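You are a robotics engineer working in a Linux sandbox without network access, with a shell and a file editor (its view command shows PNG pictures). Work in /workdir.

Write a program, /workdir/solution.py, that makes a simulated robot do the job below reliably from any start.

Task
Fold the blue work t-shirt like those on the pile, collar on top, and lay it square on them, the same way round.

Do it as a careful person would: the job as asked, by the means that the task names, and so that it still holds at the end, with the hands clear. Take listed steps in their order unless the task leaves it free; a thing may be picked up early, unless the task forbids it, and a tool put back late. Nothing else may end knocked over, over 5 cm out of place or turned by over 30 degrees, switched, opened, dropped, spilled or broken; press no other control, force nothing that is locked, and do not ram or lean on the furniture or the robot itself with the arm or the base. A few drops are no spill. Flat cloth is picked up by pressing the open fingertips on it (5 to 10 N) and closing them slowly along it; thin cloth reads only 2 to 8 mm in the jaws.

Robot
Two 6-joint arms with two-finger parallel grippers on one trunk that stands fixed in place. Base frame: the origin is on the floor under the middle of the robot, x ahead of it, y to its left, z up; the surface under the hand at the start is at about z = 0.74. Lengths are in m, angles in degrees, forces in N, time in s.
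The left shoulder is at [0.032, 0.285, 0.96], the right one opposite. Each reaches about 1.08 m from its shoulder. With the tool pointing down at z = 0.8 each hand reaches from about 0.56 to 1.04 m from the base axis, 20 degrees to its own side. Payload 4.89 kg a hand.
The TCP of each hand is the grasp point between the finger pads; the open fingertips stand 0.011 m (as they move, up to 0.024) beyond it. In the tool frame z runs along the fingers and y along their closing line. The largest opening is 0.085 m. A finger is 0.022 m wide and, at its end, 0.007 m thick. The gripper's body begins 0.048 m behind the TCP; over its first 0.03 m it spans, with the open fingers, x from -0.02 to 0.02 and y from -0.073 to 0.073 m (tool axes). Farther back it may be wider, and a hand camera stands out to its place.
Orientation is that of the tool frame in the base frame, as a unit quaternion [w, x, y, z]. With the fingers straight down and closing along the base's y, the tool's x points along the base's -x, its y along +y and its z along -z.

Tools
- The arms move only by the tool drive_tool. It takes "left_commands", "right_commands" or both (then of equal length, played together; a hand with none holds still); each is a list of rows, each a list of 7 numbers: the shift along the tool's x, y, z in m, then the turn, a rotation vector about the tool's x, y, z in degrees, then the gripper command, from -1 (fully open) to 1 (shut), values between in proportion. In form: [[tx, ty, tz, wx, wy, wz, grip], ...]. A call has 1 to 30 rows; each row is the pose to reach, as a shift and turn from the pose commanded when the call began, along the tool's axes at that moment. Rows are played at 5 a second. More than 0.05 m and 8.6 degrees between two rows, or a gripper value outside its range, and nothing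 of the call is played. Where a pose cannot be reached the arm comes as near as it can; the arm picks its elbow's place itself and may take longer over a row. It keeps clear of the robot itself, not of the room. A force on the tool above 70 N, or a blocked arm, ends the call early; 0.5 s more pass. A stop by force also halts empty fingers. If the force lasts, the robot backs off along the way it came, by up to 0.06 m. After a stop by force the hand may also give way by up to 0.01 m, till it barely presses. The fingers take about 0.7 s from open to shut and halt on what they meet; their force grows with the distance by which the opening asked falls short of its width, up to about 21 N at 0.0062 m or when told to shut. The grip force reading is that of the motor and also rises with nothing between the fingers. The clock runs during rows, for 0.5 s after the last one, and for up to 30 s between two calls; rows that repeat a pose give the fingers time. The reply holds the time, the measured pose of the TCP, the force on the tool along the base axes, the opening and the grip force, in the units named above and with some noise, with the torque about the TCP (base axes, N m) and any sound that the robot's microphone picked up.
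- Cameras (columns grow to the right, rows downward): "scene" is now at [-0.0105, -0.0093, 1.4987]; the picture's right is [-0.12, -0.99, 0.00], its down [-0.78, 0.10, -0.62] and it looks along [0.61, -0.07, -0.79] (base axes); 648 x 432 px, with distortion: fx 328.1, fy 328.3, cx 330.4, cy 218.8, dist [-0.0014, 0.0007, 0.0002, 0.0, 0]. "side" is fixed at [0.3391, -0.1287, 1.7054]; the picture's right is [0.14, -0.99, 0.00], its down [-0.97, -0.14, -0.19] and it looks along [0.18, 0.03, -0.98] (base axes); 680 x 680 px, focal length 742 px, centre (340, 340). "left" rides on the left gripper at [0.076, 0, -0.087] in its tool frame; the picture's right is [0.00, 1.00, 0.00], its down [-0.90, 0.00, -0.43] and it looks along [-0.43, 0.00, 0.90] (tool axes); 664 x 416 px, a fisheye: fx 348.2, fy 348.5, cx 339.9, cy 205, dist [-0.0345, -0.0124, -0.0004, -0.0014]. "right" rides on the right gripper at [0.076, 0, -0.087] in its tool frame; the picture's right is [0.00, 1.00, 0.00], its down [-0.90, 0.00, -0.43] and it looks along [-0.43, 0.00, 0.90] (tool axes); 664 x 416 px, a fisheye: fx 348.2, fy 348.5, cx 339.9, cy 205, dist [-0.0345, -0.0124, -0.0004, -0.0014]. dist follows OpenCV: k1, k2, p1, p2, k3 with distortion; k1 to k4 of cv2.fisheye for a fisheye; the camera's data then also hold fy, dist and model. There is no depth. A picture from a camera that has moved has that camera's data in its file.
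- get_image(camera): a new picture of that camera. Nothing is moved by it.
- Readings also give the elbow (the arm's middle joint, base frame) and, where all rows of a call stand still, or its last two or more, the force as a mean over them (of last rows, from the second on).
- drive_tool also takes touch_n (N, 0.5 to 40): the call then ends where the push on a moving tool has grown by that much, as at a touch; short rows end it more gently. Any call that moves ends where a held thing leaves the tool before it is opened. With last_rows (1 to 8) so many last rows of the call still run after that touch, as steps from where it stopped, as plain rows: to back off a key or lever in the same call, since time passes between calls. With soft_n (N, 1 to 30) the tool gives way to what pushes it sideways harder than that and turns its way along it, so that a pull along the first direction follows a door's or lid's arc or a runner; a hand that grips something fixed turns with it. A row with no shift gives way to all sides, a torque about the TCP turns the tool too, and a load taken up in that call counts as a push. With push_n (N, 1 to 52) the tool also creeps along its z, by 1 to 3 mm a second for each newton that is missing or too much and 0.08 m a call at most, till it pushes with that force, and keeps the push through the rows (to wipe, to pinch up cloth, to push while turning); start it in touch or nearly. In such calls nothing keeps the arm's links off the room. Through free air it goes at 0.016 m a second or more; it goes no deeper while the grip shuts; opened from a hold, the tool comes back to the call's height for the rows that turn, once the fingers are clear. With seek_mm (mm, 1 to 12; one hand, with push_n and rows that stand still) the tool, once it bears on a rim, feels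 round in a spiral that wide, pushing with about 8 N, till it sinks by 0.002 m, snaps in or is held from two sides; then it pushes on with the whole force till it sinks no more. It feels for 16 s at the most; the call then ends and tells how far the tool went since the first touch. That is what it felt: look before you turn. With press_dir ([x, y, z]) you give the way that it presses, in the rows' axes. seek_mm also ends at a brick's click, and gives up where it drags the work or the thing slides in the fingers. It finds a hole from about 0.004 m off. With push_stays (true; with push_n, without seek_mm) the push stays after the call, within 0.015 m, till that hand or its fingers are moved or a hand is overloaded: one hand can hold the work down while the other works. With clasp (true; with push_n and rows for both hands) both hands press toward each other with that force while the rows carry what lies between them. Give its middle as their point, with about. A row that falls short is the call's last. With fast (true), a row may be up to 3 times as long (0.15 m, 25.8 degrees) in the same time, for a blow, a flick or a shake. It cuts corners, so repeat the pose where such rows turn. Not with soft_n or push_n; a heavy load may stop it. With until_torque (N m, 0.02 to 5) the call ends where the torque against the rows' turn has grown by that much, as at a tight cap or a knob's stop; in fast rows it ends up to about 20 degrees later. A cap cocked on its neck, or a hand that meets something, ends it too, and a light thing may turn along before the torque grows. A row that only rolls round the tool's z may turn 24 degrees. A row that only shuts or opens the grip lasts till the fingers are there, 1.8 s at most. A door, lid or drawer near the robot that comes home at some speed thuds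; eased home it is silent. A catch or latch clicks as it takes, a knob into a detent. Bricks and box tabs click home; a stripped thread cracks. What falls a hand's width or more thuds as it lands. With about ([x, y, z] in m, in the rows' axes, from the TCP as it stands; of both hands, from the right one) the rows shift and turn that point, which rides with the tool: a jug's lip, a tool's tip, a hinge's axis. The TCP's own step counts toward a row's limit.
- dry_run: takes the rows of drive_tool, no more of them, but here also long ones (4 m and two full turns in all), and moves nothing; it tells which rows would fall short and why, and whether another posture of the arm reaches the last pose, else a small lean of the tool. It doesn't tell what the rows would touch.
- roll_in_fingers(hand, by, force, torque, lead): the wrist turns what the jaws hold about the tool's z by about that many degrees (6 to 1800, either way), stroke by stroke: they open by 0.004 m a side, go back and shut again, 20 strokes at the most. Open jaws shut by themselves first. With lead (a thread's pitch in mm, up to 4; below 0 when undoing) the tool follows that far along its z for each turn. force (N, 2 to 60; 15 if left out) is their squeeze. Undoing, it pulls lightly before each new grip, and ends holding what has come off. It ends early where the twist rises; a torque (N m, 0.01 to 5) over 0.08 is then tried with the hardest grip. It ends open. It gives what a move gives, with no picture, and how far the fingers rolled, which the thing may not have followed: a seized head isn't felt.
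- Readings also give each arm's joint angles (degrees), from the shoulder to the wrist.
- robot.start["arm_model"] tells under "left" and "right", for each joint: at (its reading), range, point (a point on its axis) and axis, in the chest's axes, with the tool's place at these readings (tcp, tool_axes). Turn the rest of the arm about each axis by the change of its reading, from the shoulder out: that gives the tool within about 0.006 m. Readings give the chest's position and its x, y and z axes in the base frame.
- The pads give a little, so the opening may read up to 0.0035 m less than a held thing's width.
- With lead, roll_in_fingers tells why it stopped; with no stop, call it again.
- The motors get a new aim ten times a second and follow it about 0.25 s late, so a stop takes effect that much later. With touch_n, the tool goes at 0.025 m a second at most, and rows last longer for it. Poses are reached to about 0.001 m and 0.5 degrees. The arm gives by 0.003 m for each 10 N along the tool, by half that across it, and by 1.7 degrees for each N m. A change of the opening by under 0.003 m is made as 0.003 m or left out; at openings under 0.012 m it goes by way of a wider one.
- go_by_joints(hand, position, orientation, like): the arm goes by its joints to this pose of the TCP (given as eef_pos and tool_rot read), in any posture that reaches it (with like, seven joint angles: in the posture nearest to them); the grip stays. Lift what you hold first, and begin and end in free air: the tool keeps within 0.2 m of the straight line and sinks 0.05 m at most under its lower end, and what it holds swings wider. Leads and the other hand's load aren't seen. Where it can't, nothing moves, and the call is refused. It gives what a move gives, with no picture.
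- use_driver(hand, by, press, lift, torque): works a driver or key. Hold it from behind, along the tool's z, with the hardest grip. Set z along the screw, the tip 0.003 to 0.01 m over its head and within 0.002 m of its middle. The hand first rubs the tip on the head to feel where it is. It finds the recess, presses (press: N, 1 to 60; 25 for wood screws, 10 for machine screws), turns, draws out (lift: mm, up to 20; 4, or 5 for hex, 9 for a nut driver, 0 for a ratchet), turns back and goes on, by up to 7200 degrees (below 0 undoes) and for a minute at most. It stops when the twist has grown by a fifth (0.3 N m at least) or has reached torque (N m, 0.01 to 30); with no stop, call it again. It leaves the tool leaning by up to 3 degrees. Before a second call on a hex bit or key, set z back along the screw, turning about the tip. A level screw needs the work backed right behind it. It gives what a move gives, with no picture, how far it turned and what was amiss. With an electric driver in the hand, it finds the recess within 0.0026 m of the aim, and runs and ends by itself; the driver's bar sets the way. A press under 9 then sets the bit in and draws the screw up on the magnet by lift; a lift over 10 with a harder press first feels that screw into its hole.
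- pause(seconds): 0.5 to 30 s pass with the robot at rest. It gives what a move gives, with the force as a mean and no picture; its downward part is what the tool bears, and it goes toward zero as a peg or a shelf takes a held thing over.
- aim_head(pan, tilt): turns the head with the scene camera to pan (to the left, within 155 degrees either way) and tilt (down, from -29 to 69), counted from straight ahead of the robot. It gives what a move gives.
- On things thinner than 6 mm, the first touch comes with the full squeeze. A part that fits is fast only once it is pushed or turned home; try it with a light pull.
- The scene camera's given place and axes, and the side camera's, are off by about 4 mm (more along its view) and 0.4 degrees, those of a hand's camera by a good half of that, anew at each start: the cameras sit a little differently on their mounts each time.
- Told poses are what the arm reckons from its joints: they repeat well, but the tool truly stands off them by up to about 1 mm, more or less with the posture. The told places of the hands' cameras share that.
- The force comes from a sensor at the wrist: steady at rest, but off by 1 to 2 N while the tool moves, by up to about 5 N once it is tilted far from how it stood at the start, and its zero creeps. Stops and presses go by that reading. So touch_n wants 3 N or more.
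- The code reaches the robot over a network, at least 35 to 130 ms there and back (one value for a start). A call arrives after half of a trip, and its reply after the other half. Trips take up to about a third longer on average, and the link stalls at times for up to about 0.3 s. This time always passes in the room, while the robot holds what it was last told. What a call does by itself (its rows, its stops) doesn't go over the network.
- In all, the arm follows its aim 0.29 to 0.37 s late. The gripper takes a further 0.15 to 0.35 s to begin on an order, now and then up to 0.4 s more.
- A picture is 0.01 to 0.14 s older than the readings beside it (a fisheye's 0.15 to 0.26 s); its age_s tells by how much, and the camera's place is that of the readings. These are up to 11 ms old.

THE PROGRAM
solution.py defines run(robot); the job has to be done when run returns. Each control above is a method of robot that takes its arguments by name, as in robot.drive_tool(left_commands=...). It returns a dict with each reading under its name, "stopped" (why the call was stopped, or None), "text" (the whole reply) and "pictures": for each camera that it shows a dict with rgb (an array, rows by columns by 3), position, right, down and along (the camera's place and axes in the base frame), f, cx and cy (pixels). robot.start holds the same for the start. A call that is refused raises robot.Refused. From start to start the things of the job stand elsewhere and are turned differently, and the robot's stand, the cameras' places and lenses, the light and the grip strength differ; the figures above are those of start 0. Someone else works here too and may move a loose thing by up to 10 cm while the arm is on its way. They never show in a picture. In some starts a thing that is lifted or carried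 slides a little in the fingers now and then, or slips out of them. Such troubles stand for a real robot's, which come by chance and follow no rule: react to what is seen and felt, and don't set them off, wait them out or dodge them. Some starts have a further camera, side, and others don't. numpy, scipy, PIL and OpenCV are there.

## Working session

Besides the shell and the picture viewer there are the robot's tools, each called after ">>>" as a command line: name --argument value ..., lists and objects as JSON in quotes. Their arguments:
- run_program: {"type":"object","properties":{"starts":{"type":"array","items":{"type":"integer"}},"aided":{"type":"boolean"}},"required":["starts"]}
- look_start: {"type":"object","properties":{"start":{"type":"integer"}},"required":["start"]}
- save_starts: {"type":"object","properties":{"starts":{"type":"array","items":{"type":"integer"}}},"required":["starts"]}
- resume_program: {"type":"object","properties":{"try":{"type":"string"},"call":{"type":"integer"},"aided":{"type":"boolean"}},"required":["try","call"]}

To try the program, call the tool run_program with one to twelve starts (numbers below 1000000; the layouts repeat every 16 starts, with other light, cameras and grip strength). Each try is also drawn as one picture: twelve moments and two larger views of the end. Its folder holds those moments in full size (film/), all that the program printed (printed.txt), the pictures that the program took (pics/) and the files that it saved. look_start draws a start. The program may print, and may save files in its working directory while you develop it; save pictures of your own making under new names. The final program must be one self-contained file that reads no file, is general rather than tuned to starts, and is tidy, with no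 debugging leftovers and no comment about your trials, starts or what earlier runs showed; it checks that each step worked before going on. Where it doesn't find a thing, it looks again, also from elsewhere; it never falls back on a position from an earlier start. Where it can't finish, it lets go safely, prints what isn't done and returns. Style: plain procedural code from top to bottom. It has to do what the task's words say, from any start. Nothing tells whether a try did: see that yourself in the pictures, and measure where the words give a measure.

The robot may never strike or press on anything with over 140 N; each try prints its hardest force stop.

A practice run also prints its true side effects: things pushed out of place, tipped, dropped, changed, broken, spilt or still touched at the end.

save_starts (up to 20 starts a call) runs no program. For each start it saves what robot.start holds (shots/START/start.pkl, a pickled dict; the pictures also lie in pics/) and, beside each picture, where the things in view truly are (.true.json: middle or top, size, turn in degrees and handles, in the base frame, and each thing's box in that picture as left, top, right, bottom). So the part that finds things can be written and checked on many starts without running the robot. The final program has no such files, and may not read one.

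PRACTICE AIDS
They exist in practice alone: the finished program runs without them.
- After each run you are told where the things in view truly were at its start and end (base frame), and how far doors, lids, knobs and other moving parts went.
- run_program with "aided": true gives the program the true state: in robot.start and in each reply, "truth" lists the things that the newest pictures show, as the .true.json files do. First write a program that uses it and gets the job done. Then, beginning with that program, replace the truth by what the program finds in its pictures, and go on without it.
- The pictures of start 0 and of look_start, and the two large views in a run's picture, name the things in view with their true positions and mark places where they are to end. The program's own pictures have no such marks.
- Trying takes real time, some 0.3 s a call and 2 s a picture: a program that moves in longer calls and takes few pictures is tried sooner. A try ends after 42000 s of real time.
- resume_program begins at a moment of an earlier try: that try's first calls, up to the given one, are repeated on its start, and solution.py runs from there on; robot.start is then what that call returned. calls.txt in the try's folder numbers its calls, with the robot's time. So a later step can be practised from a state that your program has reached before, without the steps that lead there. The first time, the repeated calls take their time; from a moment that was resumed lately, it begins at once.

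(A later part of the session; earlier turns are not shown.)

```bash
cd /workdir; ls; wc -l dev/*.py solution.py; ls runs | tail -20
```

```text
allmock.sh
build.py
cal.py
cam.py
crop.py
dev
ed.py
geo.py
geo2.py
geo3.py
geo4.py
geo5.py
holds.py
laid.py
laid2.py
laid3.py
mock.py
mont.py
old
pics
real.py
runs
shots
sim
solution.py
start0
t1.py
t10.py
t11.py
t12.py
t13.py
t14.py
t15.py
t16.py
t17.py
t18.py
t19.py
t2.py
t3.py
t4.py
t5.py
t6.py
t7.py
t8.py
t9.py
tops.py
v
   449 dev/core.py
     9 dev/e1.py
    17 dev/e2.py
    19 dev/e3.py
    32 dev/e4.py
    33 dev/e5.py
    68 dev/e6.py
   204 dev/e7.py
    45 dev/e8.py
    37 dev/e9.py
    93 dev/exp.py
   286 dev/fold.py
   162 dev/grip.py
   357 dev/lib.py
   100 dev/shape.py
   276 dev/spread.py
    74 dev/survey.py
  1440 solution.py
  3701 total
014_start7
014_start8
014_start9
015_start0
016_start1
017_start0
017_start1
017_start11
017_start13
017_start14
017_start2
017_start3
017_start5
017_start6
017_start7
017_start8
017_start9
018_start9
019_start9
020_start9
```

```bash
cd /workdir; cat dev/core.py
```

```text
import time, pickle  #dbg
from itertools import islice, product

import numpy as np
import cv2
from scipy import ndimage
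from scipy.spatial.transform import Rotation

HANDS = ("left", "right")
OTHER = {"left": "right", "right": "left"}
OUT = {"left": 1.0, "right": -1.0}
UP = np.array([0.0, 0.0, 1.0])
TABLE = 0.74
UPPER, FORE, OFFSET, WRIST, TOOL = 0.425, 0.392, 0.127, 0.1, 0.242
FOOT = {"left": np.array([0.06, 0.42, 0.96]), "right": np.array([0.06, -0.42, 0.96])}
CELL = 0.003
GRID = np.stack(np.meshgrid(np.arange(0.1, 1.6, CELL), np.arange(-1.4, 1.3, CELL), indexing="ij"), -1)
TIME_LIMIT = 2000
S = {}


class Trouble(Exception):
    pass


def note(*a):  #dbg
    with open("log.txt", "a") as f:  #dbg
        print(*[np.round(x, 3).tolist() if isinstance(x, (np.ndarray, float)) else x for x in a], file=f)  #dbg


def save(name, im):  #dbg
    S["n"] = S.get("n", 0) + 1  #dbg
    cv2.imwrite(f"d{S['n']:03d}_{name}.png", im)  #dbg


# ---------------------------------------------------------------- geometry

def unit(v):
    v = np.asarray(v, float)
    return v / (np.linalg.norm(v) + 1e-12)


def heading(deg):
    return np.array([np.cos(np.radians(deg)), np.sin(np.radians(deg))])


def bearing(v):
    return float(np.degrees(np.arctan2(v[1], v[0])))


def wrap(deg, period=360.0):
    return (deg + period / 2) % period - period / 2


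def leftward(v):
    return np.array([-v[1], v[0]])


def at(xy, z):
    return np.array([xy[0], xy[1], z])


def turned(axis, deg):
    return Rotation.from_rotvec(unit(axis) * np.radians(deg)).as_matrix()


def down(yaw=0.0, tilt=0.0):
    """Tool pointing down, jaws closing across the heading yaw, fingers tilted toward that heading."""
    return turned(UP, yaw) @ turned([0, -1, 0], tilt) @ np.diag([-1.0, 1.0, -1.0])


def posture(hand, p, R):
    """Joint places of an arm for a tool pose; span is the distance from shoulder to wrist."""
    wrist = np.asarray(p) - TOOL * R[:, 2]
    d = wrist - FOOT[hand]
    pan = np.arctan2(d[1], d[0]) + OUT[hand] * np.arcsin(OFFSET / max(np.hypot(d[0], d[1]), OFFSET))
    ahead = np.array([np.cos(pan), np.sin(pan), 0.0])
    across = np.cross(UP, ahead)
    link = unit(np.cross(R[:, 2], across))
    cuff = wrist - WRIST * link
    r, h = (cuff - FOOT[hand]) @ ahead, cuff[2] - FOOT[hand][2]
    span = np.hypot(r, h)
    rise = np.arctan2(h, r) + np.arccos(np.clip((UPPER ** 2 + span ** 2 - FORE ** 2) / (2 * UPPER * span), -1, 1))
    roll = np.degrees(np.arctan2(-R[:, 0] @ np.cross(link, R[:, 2]), -R[:, 0] @ link))
    return {"span": span, "roll": roll, "wrist": wrist, "cuff": cuff, "inward": -OUT[hand] * across,
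            "elbow": FOOT[hand] + UPPER * (np.cos(rise) * ahead + np.sin(rise) * UP)}


def reaches(hand, p, R, floor=TABLE, most=0.803):
    a = posture(hand, p, R)
    if not (0.175 <= a["span"] <= most and abs(a["roll"]) < 168):
        return False
    bench = S["bench"]
    for end, radius in [(end, r) for *ends, r in limbs(hand, p, R, 0.045)[4:10] for end in ends]:
        if (end[2] - radius < floor + 0.006 or end[0] + radius > bench.get("back", 9) - 0.02
                or end[1] - radius < bench.get("right", -9) or np.hypot(end[0], end[1]) - radius < 0.08):
            return False
    return True


def leaned(hand, p, R, limit=90, floor=TABLE, wish=0):
    """R leaned away from the arm's foot just as far as it takes to reach p; None where p is out of reach."""
    axis = np.cross(at(np.asarray(p) - FOOT[hand], 0), UP)
    for angle in sorted(range(-30, limit + 1, 2), key=lambda a: abs(a - wish)):
        if reaches(hand, p, turned(axis, angle) @ R, floor):
            return turned(axis, angle) @ R
    return None


def fingertip(width):
    """How far the fingertips stand beyond the TCP at this opening."""
    return np.sqrt(0.0572 ** 2 - (width / 2 - 0.0049) ** 2) - 0.0326


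def limbs(hand, p, R, width):
    """The arm as capsules (end, end, radius), the four of the fingers first."""
    a = posture(hand, p, R)
    side, foot, elbow, cuff = a["inward"], FOOT[hand], a["elbow"], a["cuff"]
    half, z = width / 2, R[:, 2]
    parts = []
    for y in (R[:, 1], -R[:, 1]):
        parts += [(p + y * (half + 0.004) + z * (fingertip(width) - 0.006), p + y * (half + 0.008) - z * 0.02, 0.015),
                  (p + y * (half + 0.015) - z * 0.03, p + y * (half / 2 + 0.03) - z * 0.08, 0.024)]
    return parts + [(p - z * 0.07, p - z * 0.1, 0.035), (p - z * 0.095, p - z * 0.095 + R[:, 0] * 0.08, 0.026),
                    (a["wrist"] - z * 0.02, p - z * 0.09, 0.052), (cuff, a["wrist"], 0.06),
                    (cuff - side * OFFSET, cuff + side * 0.02, 0.058), (elbow, cuff - side * OFFSET, 0.058),
                    (elbow + side * 0.16, elbow, 0.075), (foot + side * 0.138, elbow + side * 0.131, 0.066),
                    (foot, foot + side * 0.17, 0.075), (foot - UP * 0.15, foot, 0.08)]


def beads(parts):
    """Capsules as rows of spheres: x, y, z, radius."""
    return np.array([[*(a + (b - a) * s), r] for a, b, r in parts
                     for s in np.linspace(0, 1, int(np.linalg.norm(b - a) / (0.6 * r)) + 2)])


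def gap(a, b):
    return float((np.linalg.norm(a[:, None, :3] - b[None, :, :3], axis=-1) - a[:, None, 3] - b[None, :, 3]).min())


def best_pair(options, width, before):
    """Of each hand's options (cost, place, turn) the cheapest two that keep the arms apart, also at the poses before them, or None."""
    arms = {}
    for pair in sorted(product(*(range(len(options[h])) for h in HANDS)), key=lambda ks: sum(options[h][k][0] for h, k in zip(HANDS, ks))):
        for h, k in zip(HANDS, pair):
            if (h, k) not in arms:
                arms[h, k] = [beads(limbs(h, *one, width)) for one in (options[h][k][1:], before(h, *options[h][k][1:]))]
        if all(gap(*both) > 0.02 for both in zip(*(arms[key] for key in zip(HANDS, pair)))):
            return {h: options[h][k][1:] for h, k in zip(HANDS, pair)}
    return None


# ---------------------------------------------------------------- motion

def pose(hand):
    w, x, y, z = S["now"][hand + "_tool_rot"]
    return np.array(S["now"][hand + "_eef_pos"], float), Rotation.from_quat([x, y, z, w]).as_matrix()


def yaw_of(R):
    return bearing(R[:, 1]) - 90


def fingertips(hand):
    p, R = pose(hand)
    return p + R[:, 2] * fingertip(0.0)


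def opening(hand):
    return S["now"][hand + "_grip_width"]


def holds(hand):
    return S["jaw"][hand] == 0 and opening(hand) > 0.0012


def both_hold():
    return all(holds(h) for h in HANDS)


def take(reply):
    if "left_eef_pos" in reply:
        S["now"] = reply
    return reply


def play(paths, **options):
    """Play rows of (position, rotation, opening) for one or both hands; returns why it stopped, if it did."""
    count = len(next(iter(paths.values())))
    for first in range(0, count, 30):
        commands = {}
        for hand, path in paths.items():
            p0, R0 = pose(hand)
            commands[hand + "_commands"], last = [], np.zeros(3)
            for p, R, S["jaw"][hand] in path[first:first + 30]:
                spin = Rotation.from_matrix(R0.T @ R).as_rotvec(degrees=True)
                last = spin - 360 * unit(spin) * (np.linalg.norm(spin - last) > 180)
                commands[hand + "_commands"].append([float(v) for v in (*R0.T @ (p - p0), *last, np.clip(1 - 2 * S["jaw"][hand] / 0.085, -1, 1))])
        t0 = time.time()  #dbg
        r = take(S["robot"].drive_tool(**commands, **options))
        extra = [l for l in r["text"].split("\n") if l and not l.startswith(("left_", "right_", "time_s", "chest", "head", "left joints", "right joints", "truth"))]  #dbg
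        if extra: note("   >>", " / ".join(extra)[:300])  #dbg
        note(f"t={r['time_s']:.1f} n={min(30, count - first)} real={time.time() - t0:.0f}", *[f"| {h[0]} {np.round(r[h+'_eef_pos'],3)} F{r[h+'_wrist_force']} w={r[h+'_grip_width']}" for h in HANDS])  #dbg
        if r["stopped"]:
            return r["stopped"]
        if any(np.linalg.norm(pose(h)[0] - paths[h][first:first + 30][-1][0]) > 0.015 for h in paths):
            return "fell short"
    return None


def rows(ways, step):
    """Rows from the present poses through waypoints (position, rotation[, opening]), the hands in step."""
    last = {h: pose(h) for h in ways}
    width = dict(S["jaw"])
    paths = {h: [] for h in ways}
    for k in range(len(next(iter(ways.values())))):
        legs, count = {}, 1
        for h, way in ways.items():
            (p0, R0), (p, R) = last[h], way[k][:2]
            width[h] = way[k][2] if len(way[k]) > 2 else width[h]
            spin = Rotation.from_matrix(R0.T @ R).as_rotvec()
            rolls = [posture(h, p0 + (p - p0) * s, R0 @ Rotation.from_rotvec(spin * s).as_matrix())["roll"] for s in (0, 0.5, 1)]
            if abs(rolls[1] - (rolls[0] + rolls[2]) / 2) > 130:
                spin -= 2 * np.pi * unit(spin)
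            count = max(count, int(np.ceil(max(np.linalg.norm(p - p0) / step, np.degrees(np.linalg.norm(spin)) / max(7.8, 170 * step)))))
            legs[h], last[h] = (p0, R0, p, spin), (p, R)
        for h, (p0, R0, p, spin) in legs.items():
            paths[h] += [(p0 + (p - p0) * s, R0 @ Rotation.from_rotvec(spin * s).as_matrix(), width[h])
                         for s in np.arange(1, count + 1) / count]
    return paths


def move(ways, step=0.045, rest=0, **options):
    """Go through the waypoints in rows of this length and wait there for some rows; returns why it stopped, if it did."""
    paths = {h: path + path[-1:] * rest for h, path in rows(ways, step).items()}
    why = play(paths, **options, **({"fast": True} if step > 0.046 else {}))
    if why in ("fell short",) or (why and "left the tool" in why):
        why = play(rows({h: way[-1:] for h, way in ways.items()}, min(step, 0.045)), **options)
    return why


def room_along(ways):
    """The least room between the arms on the way through waypoints for both hands."""
    paths = rows(ways, 0.05)
    return min(gap(*(beads(limbs(h, *row)) for h, row in zip(HANDS, both))) for both in zip(*(paths[h] for h in HANDS)))


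def park(hand):
    """A pose beside the work from which the arm hides little of the bench."""
    return (*spot(hand, [0.42, 0.62 if hand == "left" else -0.4, 1.05]), 0.045)


def travel(goals, clear=0.12, rest=1):
    """Raise open hands clear of the cloth and bring them to their goals (place, turn, opening) so that the arms keep apart."""
    options = {}
    for h in HANDS:
        p, R = pose(h)
        high = p + R[:, 2] * max(TABLE + clear - p[2], 0) / min(R[2, 2], -0.5)
        risen = (high, next(turn for turn in (leaned(h, high, R), R) if turn is not None))
        if h in goals:
            options[h] = [[risen, via, goals[h]] for via in (goals[h], risen, park(h))]
        else:
            options[h] = [[(p, R)] * 3] + [[risen, park(h), park(h)]] * (not holds(h))
    best, most = None, -np.inf
    for ks in sorted(product(*(range(len(options[h])) for h in HANDS)), key=sum):
        ways = {h: options[h][k][:3 if any(ks) else 2] for h, k in zip(HANDS, ks)}
        room = room_along(ways)
        if room > most + 0.002:
            best, most = {h: ways[h] for h, k in zip(HANDS, ks) if k or h in goals}, room
        if most > 0.015:
            break
    if most <= 0.015 or any(ks): note("travel", ks, most)  #dbg
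    return move(best, step=0.08, rest=rest)


def spot(hand, p, yaw=0.0, wish=0):
    """A pose at p with the tool as upright as the arm's reach allows, drawn in where p is too far."""
    p = np.asarray(p, float)
    for _ in range(60):
        R = leaned(hand, p, down(yaw), wish=wish)
        if R is not None:
            return p, R
        p = p + 0.01 * unit(FOOT[hand] + [0.45, 0, 0] - p)
    raise Trouble("a place is out of reach")


def carrying(tips, turns, toward, wish=0, floor=TABLE, last=None):
    """Poses that bring both shut hands' fingertips to these points, coming from the last ones, or None.

    The tools keep these turns but for a lean toward a direction, as near the wish as reach and room allow."""
    toward, options = at(toward, 0), {}
    for h in HANDS:
        if np.linalg.norm(tips[h] - FOOT[h]) > 1.14:
            return None
        leans = [(abs(tip - wish) + abs(bank), turned(np.cross(UP, toward), tip) @ turned(toward, bank) @ turns[h])
                 for tip, bank in product(range(-60, 61, 10), repeat=2)]
        leans = [(cost + (0.5 * np.degrees(np.arccos(min(R[:, 2] @ last[h][1][:, 2], 1))) if last else 0), tips[h] - R[:, 2] * fingertip(0.0), R) for cost, R in leans]
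        options[h] = list(islice((o for o in sorted(leans, key=lambda o: o[0]) if o[2][2, 2] < -0.3 and reaches(h, *o[1:], floor)), 40))
    return best_pair(options, 0.03, lambda h, p, R: ((p + last[h][0]) / 2, Rotation.from_matrix([R, last[h][1]]).mean().as_matrix()) if last else (p, R))


def route(start, stations):
    """The poses of both hands at these stations, each given as for carrying, coming from the start's; None if there is no way."""
    poses = [start]
    for station in stations:
        poses.append(carrying(*station, last=poses[-1]))
        if poses[-1] is None:
            return None
    return {h: [both[h] for both in poses[1:]] for h in HANDS}


def carry(stations, step=0.045, rest=0):
    """Take both hands through these stations; they have to get there and still hold the cloth."""
    ways = route({h: pose(h) for h in HANDS}, stations)
    if ways is None:
        raise Trouble("a place is out of reach")
    if move(ways, step, rest) or not both_hold():
        raise Trouble("the cloth was lost on the way")


def set_jaws(hands, width):
    return play({h: [(*pose(h), width)] for h in hands})


# ---------------------------------------------------------------- pictures

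def project(pic, points):
    d = (points - np.asarray(pic["position"])).astype(np.float32)
    x, y, z = (d @ np.asarray(pic[k], np.float32) for k in ("right", "down", "along"))
    k = pic.get("dist")
    if pic.get("model") == "fisheye":
        r = np.hypot(x, y) + 1e-9
        t = np.arctan2(r, z)
        s = t * np.polyval([k[3], k[2], k[1], k[0], 1], t * t) / r
        u, v, ok = x * s, y * s, t < 0.98
    else:
        u, v = x / np.maximum(z, 0.02), y / np.maximum(z, 0.02)
        r2 = u * u + v * v
        ok = (z > 0.02) & (r2 < 4)
        if k is not None:
            s = np.polyval([k[4], k[1], k[0], 1], r2)
            u, v = u * s + 2 * k[2] * u * v + k[3] * (r2 + 2 * u * u), v * s + k[2] * (r2 + 2 * v * v) + 2 * k[3] * u * v
    u, v = u * pic["f"] + pic["cx"], v * pic.get("fy", pic["f"]) + pic["cy"]
    height, width = pic["rgb"].shape[:2]
    return u, v, ok & (u >= 1) & (v >= 1) & (u <= width - 2) & (v <= height - 2)


def rays(pic, u, v):
    x, y = (u - pic["cx"]) / pic["f"], (v - pic["cy"]) / pic.get("fy", pic["f"])
    z = np.ones_like(x)
    if pic.get("model") == "fisheye":
        k, t = pic["dist"], np.linspace(0, 1.4, 200)
        r = np.hypot(x, y) + 1e-9
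        t = np.interp(r, t * np.polyval([k[3], k[2], k[1], k[0], 1], t * t), t)
        x, y, z = x / r * np.sin(t), y / r * np.sin(t), np.cos(t)
    d = np.stack([x, y, z], -1) @ np.array([pic["right"], pic["down"], pic["along"]])
    return d / np.linalg.norm(d, axis=-1, keepdims=True)


def behind_arms(pic, camera):
    """The pixels that show the robot's own arms."""
    height, width = pic["rgb"].shape[:2]
    d = rays(pic, *np.meshgrid(np.arange(1.5, width, 4), np.arange(1.5, height, 4))).astype(np.float32)
    hit = np.zeros(d.shape[:2], bool)
    for hand in HANDS:
        parts = limbs(hand, *pose(hand), opening(hand))
        for bead in beads(parts[:5] if hand == camera else parts):
            c = (bead[:3] - pic["position"]).astype(np.float32)
            hit |= d @ c > np.sqrt(max(c @ c - bead[3] ** 2, 0))
    return cv2.resize(hit.astype(np.uint8), (width, height), interpolation=cv2.INTER_NEAREST) > 0


def picture(camera, reply=None):
    """A picture with its blue cloth, the yellow and white of the print on it, and the arms marked."""
    reply = reply or take(S["robot"].get_image(camera=camera))
    for t in reply.get("truth", []):  #dbg
        if t["name"].startswith("blue"): S["truth"] = t; note("   truth", camera, t.get("own_corners"), t.get("neck"), t.get("lies_open"), t.get("top_z"))  #dbg
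    S["piletruth"] = [(t["centre"], t["yaw"] + 90) for t in reply.get("truth", []) if t["name"].startswith("folded")]  #dbg
    pic = dict(reply["pictures"][camera])
    tone = np.log(cv2.GaussianBlur(pic["rgb"].astype(np.float32), (0, 0), 0.9) + 4)
    blue, green = tone[..., 2] - tone[..., 1], tone[..., 1] - tone[..., 0]
    cloth = ((blue - 0.6 * green > 0.08) & (blue > 0.11)).astype(np.uint8)
    pic["arms"] = behind_arms(pic, camera).astype(np.uint8)
    pic["cloth"] = ndimage.binary_fill_holes(cv2.morphologyEx(cloth, cv2.MORPH_OPEN, np.ones((3, 3), np.uint8))).astype(np.uint8)
    if camera != "side": S["pk"] = S.get("pk", 0) + 1; pickle.dump({"now": {k: v for k, v in S["now"].items() if k not in ("pictures", "truth", "text")}, "camera": camera, "pile": S["pile"], "bench": S["bench"], "truth": S.get("truth"), "pos": pic["position"], "piletruth": S.get("piletruth"), "pic": {**reply["pictures"][camera], "rgb": cv2.imencode(".png", pic["rgb"])[1]}}, open(f"p{S['pk']:03d}_{camera}.pkl", "wb")); note("   pic", S["pk"], camera)  #dbg
    pic["tone"] = np.stack([tone[..., 1], green, blue], -1)
    return pic


def head_picture(point):
    d = np.asarray(point, float) - S["eye"]
    tilt = np.clip(np.degrees(np.arctan2(-d[2], np.hypot(d[0], d[1]))), -25, 68)
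    if np.hypot(bearing(d) - S["gaze"][0], tilt - S["gaze"][1]) > 4:
        S["gaze"] = (bearing(d), float(tilt))
        take(S["robot"].aim_head(pan=S["gaze"][0], tilt=S["gaze"][1]))
    return picture("scene")


def level(xy, z):
    return np.concatenate([xy, np.full(xy.shape[:-1] + (1,), z)], -1)


def lookup(pic, points):
    """For a sheet of points in the room: where the picture shows cloth, where it shows anything, and the tones."""
    u, v, ok = project(pic, points)
    u, v = u.astype(np.float32), v.astype(np.float32)
    seen = ok & (cv2.remap(pic["arms"] * 255, u, v, cv2.INTER_LINEAR) == 0)
    cloth = seen & (cv2.remap(pic["cloth"] * 255, u, v, cv2.INTER_LINEAR) > 127)
    return cloth, seen, cv2.remap(pic["tone"], u, v, cv2.INTER_LINEAR)


def blobs(mask, least):
    """The filled patches of a mask with at least so many cells, largest first."""
    labels, count = ndimage.label(ndimage.binary_fill_holes(mask))
    sizes = np.bincount(labels.ravel(), minlength=count + 1)
    return [labels == k for k in np.argsort(-sizes) if k and sizes[k] >= least]


def grown(mask, cells):
    return cv2.dilate(mask.astype(np.uint8), cv2.getStructuringElement(cv2.MORPH_ELLIPSE, (2 * cells + 1,) * 2)) > 0


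def cell_of(xy):
    return tuple(np.clip(np.round((np.asarray(xy)[:2] - GRID[0, 0]) / CELL).astype(int), 0, np.array(GRID.shape[:2]) - 1))


def time_left():
    return S["now"]["time_s"] < S["until"]


def begin(robot):
    S.clear()
    S.update(robot=robot, now=robot.start, gaze=(999.0, 999.0), bench={}, pile=None, home=None, stacked=False, tried=[])
    S["jaw"] = {h: opening(h) if opening(h) > 0.015 else 0.0 for h in HANDS}
    S["eye"] = np.array([-0.03, 0.0, 1.48])


def topview(name, pic, marks=(), lines=(), z=TABLE + 0.004, other=None):  #dbg
    im, best = np.zeros(GRID.shape[:2] + (3,), "u1"), np.full(GRID.shape[:2], 99.0)  #dbg
    for q in [pic] + [other] * (other is not None):  #dbg
        u, v, ok = project(q, level(GRID, z))  #dbg
        u[~ok] = -9  #dbg
        cost = np.linalg.norm(level(GRID, z) - q["position"], axis=-1) + 100 * ~ok + 5 * cv2.remap(q["arms"], u.astype("f4"), v.astype("f4"), cv2.INTER_NEAREST)  #dbg
        im[cost < best] = cv2.remap(q["rgb"][..., ::-1].copy(), u.astype("f4"), v.astype("f4"), cv2.INTER_LINEAR)[cost < best]  #dbg
        best = np.minimum(best, cost)  #dbg
    for m in marks: cv2.circle(im, tuple(int(x) for x in cell_of(m)[::-1]), 3, (0, 0, 255), 1)  #dbg
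    for l in lines: cv2.polylines(im, [np.array([cell_of(m)[::-1] for m in l], np.int32)], True, (0, 255, 255), 1)  #dbg
    save(name, im[:400, 130:830][::-1, ::-1])  #dbg
```

```bash
cd /workdir; cat dev/fold.py
```

```text
# ---------------------------------------------------------------- folding

def in_hand():
    """Where the fingertips are over the bench, and how the tools are turned."""
    return {h: fingertips(h)[:2] for h in HANDS}, {h: pose(h)[1] for h in HANDS}


def set_free(way, width, sweep, sink=0.0, floor=TABLE):
    """Open the fingers so that those behind stay in place, sweep the cloth's end open along the way, sinking a little, and rise."""
    tips, turns = {h: fingertips(h) for h in HANDS}, in_hand()[1]
    for sweep in sweep * np.array([1, 0.85, 0.7, 0.5]):
        ends = carrying({h: tips[h] + at(way * (width / 2 + sweep), 0) for h in HANDS}, turns, way, 0, floor)
        if ends:
            break
    else:
        raise Trouble("there is no room to let go")
    note("sweep", sweep, *[f"{h} {turns[h][:, 2].round(2)} {ends[h][1][:, 2].round(2)}" for h in HANDS])  #dbg

    def finger(h, R, opened, on, up):
        return tips[h] + at(way * (opened / 2 + on), up + opened / 2 * abs(R[2, 1])) - R[:, 2] * fingertip(opened), R, opened

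    move({h: [finger(h, turns[h], s * width, 0, 0) for s in (0.5, 1, 1)] + [finger(h, ends[h][1], width, sweep, up) for up in (-sink, 0.012, 0.05)]
          for h in HANDS}, step=0.015)


def strip_x():
    return max(S["bench"]["front"] + FOLDED_WIDTH / 2 + 0.025, 0.61)


def long_edge(pic, fit, side):
    """The far (1) or near (-1) edge of the shirt."""
    toward = heading(fit[2])
    return edge_line(edge_scan(pic, placed(between([0.06 * side, 0.08], [0.06 * side, 0.6], 40), fit), side * leftward(toward), TABLE + 0.006), toward)


def fold_near_side(fit, corner, tip, far):
    """Draw the shirt nearer by its sleeve and hem corner and fold them over onto the back; returns the strip's fit."""
    inward = heading(fit[2] + 90)
    if not take_hold({"left": (tip, inward, 0.04), "right": (corner, heading(fit[2] + 135), 0.04)}, 15, S["near width"], S["near inset"], {h: inward for h in HANDS}):
        raise Trouble("the near side could not be taken")
    starts, turns = in_hand()
    flap = {h: (crossing(far, (starts[h], inward)) - starts[h]) @ inward - S["width"] for h in HANDS}
    pull = max(placed([0, 0.3], fit)[0] - strip_x(), 0.03)
    starts = {h: starts[h] - inward * pull + leftward(inward) * OUT[h] * 0.006 for h in HANDS}
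    carry([({h: at(starts[h] + inward * pull * s, TABLE + 0.012) for h in HANDS}, turns, inward) for s in (0.9, 0.0)], 0.03)
    fit = np.array([*(fit[:2] - inward * pull), fit[2]])
    middle = at(placed([0, 0.3], fit), TABLE)
    pic = head_picture(middle)
    far, toward = long_edge(pic, fit, 1)
    inward = leftward(toward)
    note("far fold", far, bearing(toward), "fit", fit, "flap", *flap.values())  #dbg
    topview("pulled", pic, lines=[[far - toward * 0.3, far + toward * 0.3]])  #dbg

    def swung(angle, short, up):
        tips = {h: at(starts[h] + inward * (flap[h] * (1 - np.cos(np.radians(angle))) - short[h]),
                      TABLE + up + S["near arc"] * flap[h] * np.sin(np.radians(angle))) for h in HANDS}
        return tips, turns, inward, S["near tip"] * angle / 180

    short = {"left": 0.05, "right": 0.035}
    carry([swung(a, {h: short[h] * a / 180 for h in HANDS}, 0.012 + 0.01 * a / 180) for a in (40, 75, 110, 145, 180)], 0.03)
    pic = head_picture(middle)
    near = long_edge(pic, fit, -1)
    for h in HANDS:
        short[h] -= np.clip(2 * ((far - crossing(near, (starts[h], inward))) @ inward - S["width"]), 0, 0.06)
    note("near fold", near[0], bearing(near[1]), "short", *short.values())  #dbg
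    topview("rolled", pic, lines=[[far - toward * 0.3, far + toward * 0.3], [near[0] - near[1] * 0.3, near[0] + near[1] * 0.3]])  #dbg
    carry([swung(180, short, 0.015)], 0.02)
    set_free(inward, 0.03, S["near sweep"])
    return np.array([*(far - inward * S["width"] / 2 + toward * ((fit[:2] - far) @ toward)), bearing(toward)])


def inspect_strip(guess):
    """The fit and the length of the shirt with its sides folded in."""
    pics = look_along(guess, {"left": [0, 0.16], "right": [0, 0.65]}, 0.085)
    topview("strip", pics["right"], other=pics["left"])  #dbg
    toward, outward = heading(guess[2]), leftward(heading(guess[2]))
    edges = {}
    for side in (1, -1):
        edges[side] = np.concatenate([edge_scan(pics[h], placed(between([0.03 * side, a], [0.03 * side, b], 16), guess), side * outward)
                                      for h, a, b in (("left", 0.07, 0.3), ("right", 0.44, 0.63))])
        note("strip side", side, [(round(float((p - guess[:2]) @ toward), 2), round(float((p - guess[:2]) @ outward), 3)) for p in edges[side][::3]])  #dbg
    lines = [edge_line(edges[side], toward) for side in (1, -1)]
    axis = ((lines[0][0] + lines[1][0]) / 2, unit(lines[0][1] + lines[1][1]))
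    tops = edge_scan(pics["left"], placed(between([-0.11, 0.1], [0.11, 0.1], 45), guess), -toward)
    if len(tops) < 10:
        raise Trouble("the collar is not in sight")
    fit = np.array([*(axis[0] + axis[1] * np.percentile((tops - axis[0]) @ axis[1], 5)), bearing(axis[1])])
    length = np.linalg.norm(crossing(hem_line(pics["right"], fit, -0.09, 0.09), axis) - fit[:2])
    note("strip", fit, "length", length, "width", (lines[0][0] - lines[1][0]) @ outward)  #dbg
    halves = np.abs((np.concatenate(list(edges.values())) - fit[:2]) @ leftward(axis[1]))
    note("halves", np.percentile(halves, [0, 10, 50, 90, 100]))  #dbg
    if np.percentile(np.abs(halves - FOLDED_WIDTH / 2), 90) > S["strip tol"] or abs(length - LENGTH) > 0.035:
        raise Trouble("the sides do not lie folded in evenly")
    return fit, length, [np.median((edges[side][-4:] - fit[:2]) @ leftward(axis[1])) for side in (1, -1)]


def hem_stations(fit, pull, starts, turns):
    """The way of the hands that hold the hem: on by the pull, then up and over toward the collar."""
    way, start = -heading(fit[2]), (starts["left"] + starts["right"]) / 2
    part = (fit[:2] - start) @ way - S["length"]
    low = 0.07 if (start - way * pull)[1] < left_end(S["pile"]) + 0.02 else 0.025
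    path = [(-pull * s, low, 0) for s in np.linspace(0, 1, int(pull / 0.1) + 2)]
    path += [(part * (1 + along) - pull, up * part + 0.012, S["hem tip"] * (1 + along) / 2)
             for along, up in ((-0.55, 0.5), (0.0, 0.9), (0.3, 0.76), (0.6, 0.5), (0.82, 0.26))]
    path += [(2 * part - pull - short, up, S["hem tip"]) for short, up in ((0.025, 0.04), (0.015, 0.024))]
    return [({h: at(starts[h] + unit(starts[h] - start) * S["pull"] / 2 + way * along, TABLE + up) for h in HANDS}, turns, way, tip)
            for along, up, tip in path]


def hem_plan(fit, length, sides, pull):
    """Which hand takes which corner of the hem, so that both have room all the way and lean the least."""
    way, plans = -heading(fit[2]), []
    for order in (HANDS, HANDS[::-1]):
        targets = {h: (placed([side - np.sign(side) * S["hem side"], length], fit), way, 0) for h, side in zip(order, sides)}
        goals = grasp_turns(targets, 15, {h: way for h in HANDS})
        if goals:
            stations = hem_stations(fit, pull, {h: xy + 0.03 * way for h, (xy, _) in goals.items()}, {h: R for h, (_, R) in goals.items()})
            ways = route({h: (touching(xy + 0.03 * way, R, 0, 0), R) for h, (xy, R) in goals.items()}, stations)
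            if ways:
                plans.append((max(R[2, 2] for h in HANDS for _, R in ways[h][-2:]), targets))
                note("hem plan far", order[0], {h: [int(np.degrees(np.arccos(min(1, -R[2, 2])))) for _, R in ways[h]] for h in HANDS})  #dbg
    if not plans:
        raise Trouble("the hem is out of reach")
    return min(plans, key=lambda plan: plan[0])[1]


def fold_hem(fit, length, sides):
    """Take the hem, draw the strip along by it and lay the lower part over the sleeves; returns the packet's fit."""
    way = -heading(fit[2])
    pull = max(fit[1] - max(left_end(pile_in_reach(S["pile"])) + 0.06 + S["length"], 0.1), 0.0)
    if not take_hold(hem_plan(fit, length, sides, pull), 15, S["hem width"], S["hem inset"], {h: way for h in HANDS}):
        raise Trouble("the hem could not be taken")
    note("hem pull", pull)  #dbg
    carry(hem_stations(fit, pull, *in_hand()), 0.04)
    watch_hands("hem")  #dbg
    set_free(way, 0.03, S["hem sweep"])
    return np.array([*(fit[:2] - way * pull), fit[2]])


def inspect_packet(guess):
    """The fit, the length and the width of the folded shirt that lies print down on the bench."""
    withdraw(["right"])
    pic = look_along(guess, {"left": [0, 0.275]}, 0.085, 0.38)["left"]
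    topview("packet", pic)  #dbg
    axis = heading(guess[2])
    sides = [edge_line(edge_scan(pic, placed(between([0.03 * s, 0.07], [0.03 * s, 0.32], 20), guess), s * leftward(axis), TABLE + 0.008), axis) for s in (1, -1)]
    middle, axis = (sides[0][0] + sides[1][0]) / 2, unit(sides[0][1] + sides[1][1])
    ends = [edge_scan(pic, placed(between([-0.11, 0.18 + 0.08 * s], [0.11, 0.18 + 0.08 * s], 40), guess), s * axis, TABLE + 0.006 + 0.003 * s) for s in (-1, 1)]
    if min(len(e) for e in ends) < 8:
        raise Trouble("the ends of the folded shirt are not in sight")
    collar, fold = np.percentile((ends[0] - middle) @ axis, 5), np.median((ends[1] - middle) @ axis)
    fit = np.array([*(middle + axis * collar), bearing(axis)])
    note("packet", fit, guess, "length", fold - collar, "width", (sides[0][0] - sides[1][0]) @ leftward(axis))  #dbg
    if abs(fold - collar - S["length"] - 0.005) > S["packet tol"] or abs((sides[0][0] - sides[1][0]) @ leftward(axis) - FOLDED_WIDTH) > S["packet tol"]:
        raise Trouble("the folded shirt is not of the pile's size")
    return fit, fold - collar


def watch_hands(name):  #dbg
    for h in HANDS: save(h + "_" + name, picture(h)["rgb"][..., ::-1])  #dbg


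def watch(name, point):  #dbg
    pic = head_picture(point)  #dbg
    save("head_" + name, pic["rgb"][..., ::-1])  #dbg
    if "side" in S["robot"].start["pictures"] or S.get("side"): save("side_" + name, S["robot"].get_image(camera="side")["pictures"]["side"]["rgb"][..., ::-1])  #dbg


# ---------------------------------------------------------------- the pile

def above_pile(fit):
    travel({"right": (*spot("right", at(placed([0, -0.17], fit), PILE_TOP + 0.36), fit[2]), 0.085)}, 0.2)
    return picture("right")


def measure_pile(guess):
    """The pile's middle and the bearing of its collar end, from the right hand's camera above it."""
    fit = np.array(guess, float)
    for attempt in range(3):
        pic = above_pile(fit)
        axis = heading(fit[2])
        try:
            sides = [edge_line(edge_scan(pic, placed(between([0.04 * s, -0.1], [0.04 * s, 0.1]), fit), s * leftward(axis), PILE_TOP - 0.01, 0.24), axis) for s in (1, -1)]
            near = edge_line(edge_scan(pic, placed(between([-0.12, -0.08], [0.12, -0.08], 20), fit), -axis, PILE_TOP - 0.01, 0.24), leftward(axis))
        except Trouble as t:
            note("pile trouble", t)  #dbg
            fit[:2] -= 0.04 * axis
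            continue
        axis = unit(sides[0][1] + sides[1][1] - leftward(near[1]))
        corners = [crossing(side, near) for side in sides]
        found = np.array([*(np.mean(corners, 0) + axis * FOLDED_LENGTH / 2), bearing(axis)])
        width = np.linalg.norm(corners[0] - corners[1])
        note("pile seen", found, width, S.get("piletruth"))  #dbg
        if np.linalg.norm(found[:2] - fit[:2]) < 0.05 and abs(width - FOLDED_WIDTH) < 0.04:
            return found
        fit = found
    raise Trouble("the pile cannot be made out")


def slide_pile(goal, tilt):
    """Push the pile sideways to the goal with both open fingertips against its foot."""
    start = S["pile"]
    side = -np.sign((goal[:2] - start[:2]) @ leftward(heading(start[2])))

    def finger(fit, gap, up):
        R = down(fit[2] - 90 * side, tilt)
        return touching(placed([side * (FOLDED_WIDTH / 2 + 0.011 + gap), 0], fit), R, 0.08, up), R, 0.08

    travel({"right": finger(start, 0.035, 0.12)}, 0.2, 0)
    move({"right": [finger(start, 0.035, 0.06), finger(start, 0.035, 0.006), finger(start, 0.005, 0.006)] + [finger(start + (goal - start) * s, 0, 0.006) for s in (0.25, 0.5, 0.75, 1)]}, step=0.025)
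    move({"right": [finger(goal, 0.03, 0.008), finger(goal, 0.04, 0.16)]})
    S["pile"] = measure_pile(goal)


def hanging_at(middle, height, angle, span, turns, floor=TABLE):
    """Poses that hold the packet's shoulders level about a middle, its collar end at this bearing; the turns are those for bearing 0."""
    tips = {h: at(middle + OUT[h] * leftward(heading(angle)) * span / 2, height) for h in HANDS}
    return tips, {h: turned(UP, angle) @ turns[h] for h in HANDS}, heading(angle), S["last tip"], floor


def draping(pile, span, turns, hang, length):
    """Poses that let the hanging packet down over the near edge of the pile and lay it on."""
    path = [(-0.03, hang + 0.03), (-0.03, hang - 0.02), (0.4 * hang, 0.75 * hang), (0.75 * hang, 0.4 * hang), (hang - 0.03, 0.05), (hang - S["last short"], S["last up"])]
    return [hanging_at(placed([0, along - length / 2], pile), PILE_TOP + up, pile[2], span + S["pull"], turns, PILE_TOP) for along, up in path]


def pile_in_reach(pile):
    """The nearest place to the left at which both hands can lay the shirt on the pile without leaning far."""
    turns = {h: down(S["last yaw"][h]) for h in HANDS}
    for shift in [0.0, *np.arange(0.04, 0.7, 0.03)]:
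        for turn in sorted({0.0, *np.clip([5 - pile[2], 22 - pile[2]], 0, 120 * shift)}):
            trial = pile + [-0.12 * shift * (pile[2] > 0), max(shift - 0.02, 0), turn]
            end = carrying(*hanging_at(placed([0, 0.19], trial), PILE_TOP + 0.01, trial[2], 0.24, turns, PILE_TOP))
            if end and end["left"][1][2, 2] < -np.cos(np.radians(S["lean"])) and all(carrying(*way) for way in draping(trial, 0.24, turns, 0.28, FOLDED_LENGTH)):
                return pile + [0, shift, turn]
    raise Trouble("the pile is out of reach")


def lay_on_pile(packet, length, whole):
    """Pinch shoulders and hem together, lift the packet and let it down on the pile with its other face up."""
    way = heading(packet[2])
    deep = 2 * length - whole + 0.015 + S["under"] - top_edge(S["last side"])
    width = min(deep + 0.003, S["last width"])
    targets = {h: (placed([OUT[h] * S["last side"], top_edge(S["last side"])], packet), way, 0) for h in HANDS}
    if not take_hold(targets, 0, width, deep - width / 2, {h: way for h in HANDS}, S["last raised"], {h: packet[2] + S["last yaw"][h] for h in HANDS}):
        raise Trouble("the folded shirt could not be taken")
    starts, turns = in_hand()
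    start, span = (starts["left"] + starts["right"]) / 2, np.linalg.norm(starts["left"] - starts["right"])
    turns = {h: turned(UP, -packet[2]) @ turns[h] for h in HANDS}
    hang = length - (start - packet[:2]) @ way
    ways = draping(S["pile"], span, turns, hang, length)
    goal, turn = placed([0, -length / 2 - 0.03], S["pile"]), wrap(S["pile"][2] - packet[2])
    note("last grip", start, span, hang, "deep", deep)  #dbg
    watch_hands("pinched")  #dbg
    rise = [hanging_at(start + way * d * hang, TABLE + up, packet[2], span + S["pull"], turns) for d, up in ((0.0, 0.03), (0.25, 0.65 * hang), (0.6, hang + 0.07))]
    start = start + way * 0.6 * hang
    carry(rise + [hanging_at(start + (goal - start) * s, TABLE + hang + 0.07, packet[2] + turn * s, span + S["pull"], turns) for s in (0.25, 0.5, 0.75)] + ways[:1], 0.035, 3)
    watch("over", at(S["pile"], 0.9))  #dbg
    S["stacked"] = True
    carry(ways[1:], 0.025)
    watch_hands("down")  #dbg
    set_free(heading(S["pile"][2]), 0.035, S["last sweep"], S["last sink"], PILE_TOP)
    watch_hands("free")  #dbg


def top_view(z):
    """The outline of the pile and the cells of the print on top of it, across and along the pile from its middle."""
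    pic = above_pile(S["pile"])
    save("pile", pic["rgb"][..., ::-1])  #dbg
    steps = np.arange(-0.28, 0.28, 0.002)
    places = np.stack(np.meshgrid(steps, steps, indexing="ij"), -1)
    cloth, seen, tone = lookup(pic, level(placed(places, S["pile"]), z))
    found = blobs(cloth, 5000)
    if not found:
        raise Trouble("the pile is not in sight")
    return places[found[0]], places[print_on(found[0], seen, tone)]


def inspect_stack(before):
    """Check that nothing juts out over the pile and that the print lies where that of the shirt below did."""
    cloth, light = top_view(PILE_TOP + 0.012)
    jut = (np.abs(cloth).max(0) - [FOLDED_WIDTH / 2, FOLDED_LENGTH / 2]).max()
    note("stack", cloth.min(0), cloth.max(0), "print", len(light), len(before), np.median(light, 0) if len(light) else 0, np.median(before, 0))  #dbg
    if jut > S["jut tol"] or len(light) < 0.6 * len(before) or np.abs(np.median(light, 0) - np.median(before, 0)).max() > S["jut tol"]:
        raise Trouble("the shirt does not lie square on the pile")
```

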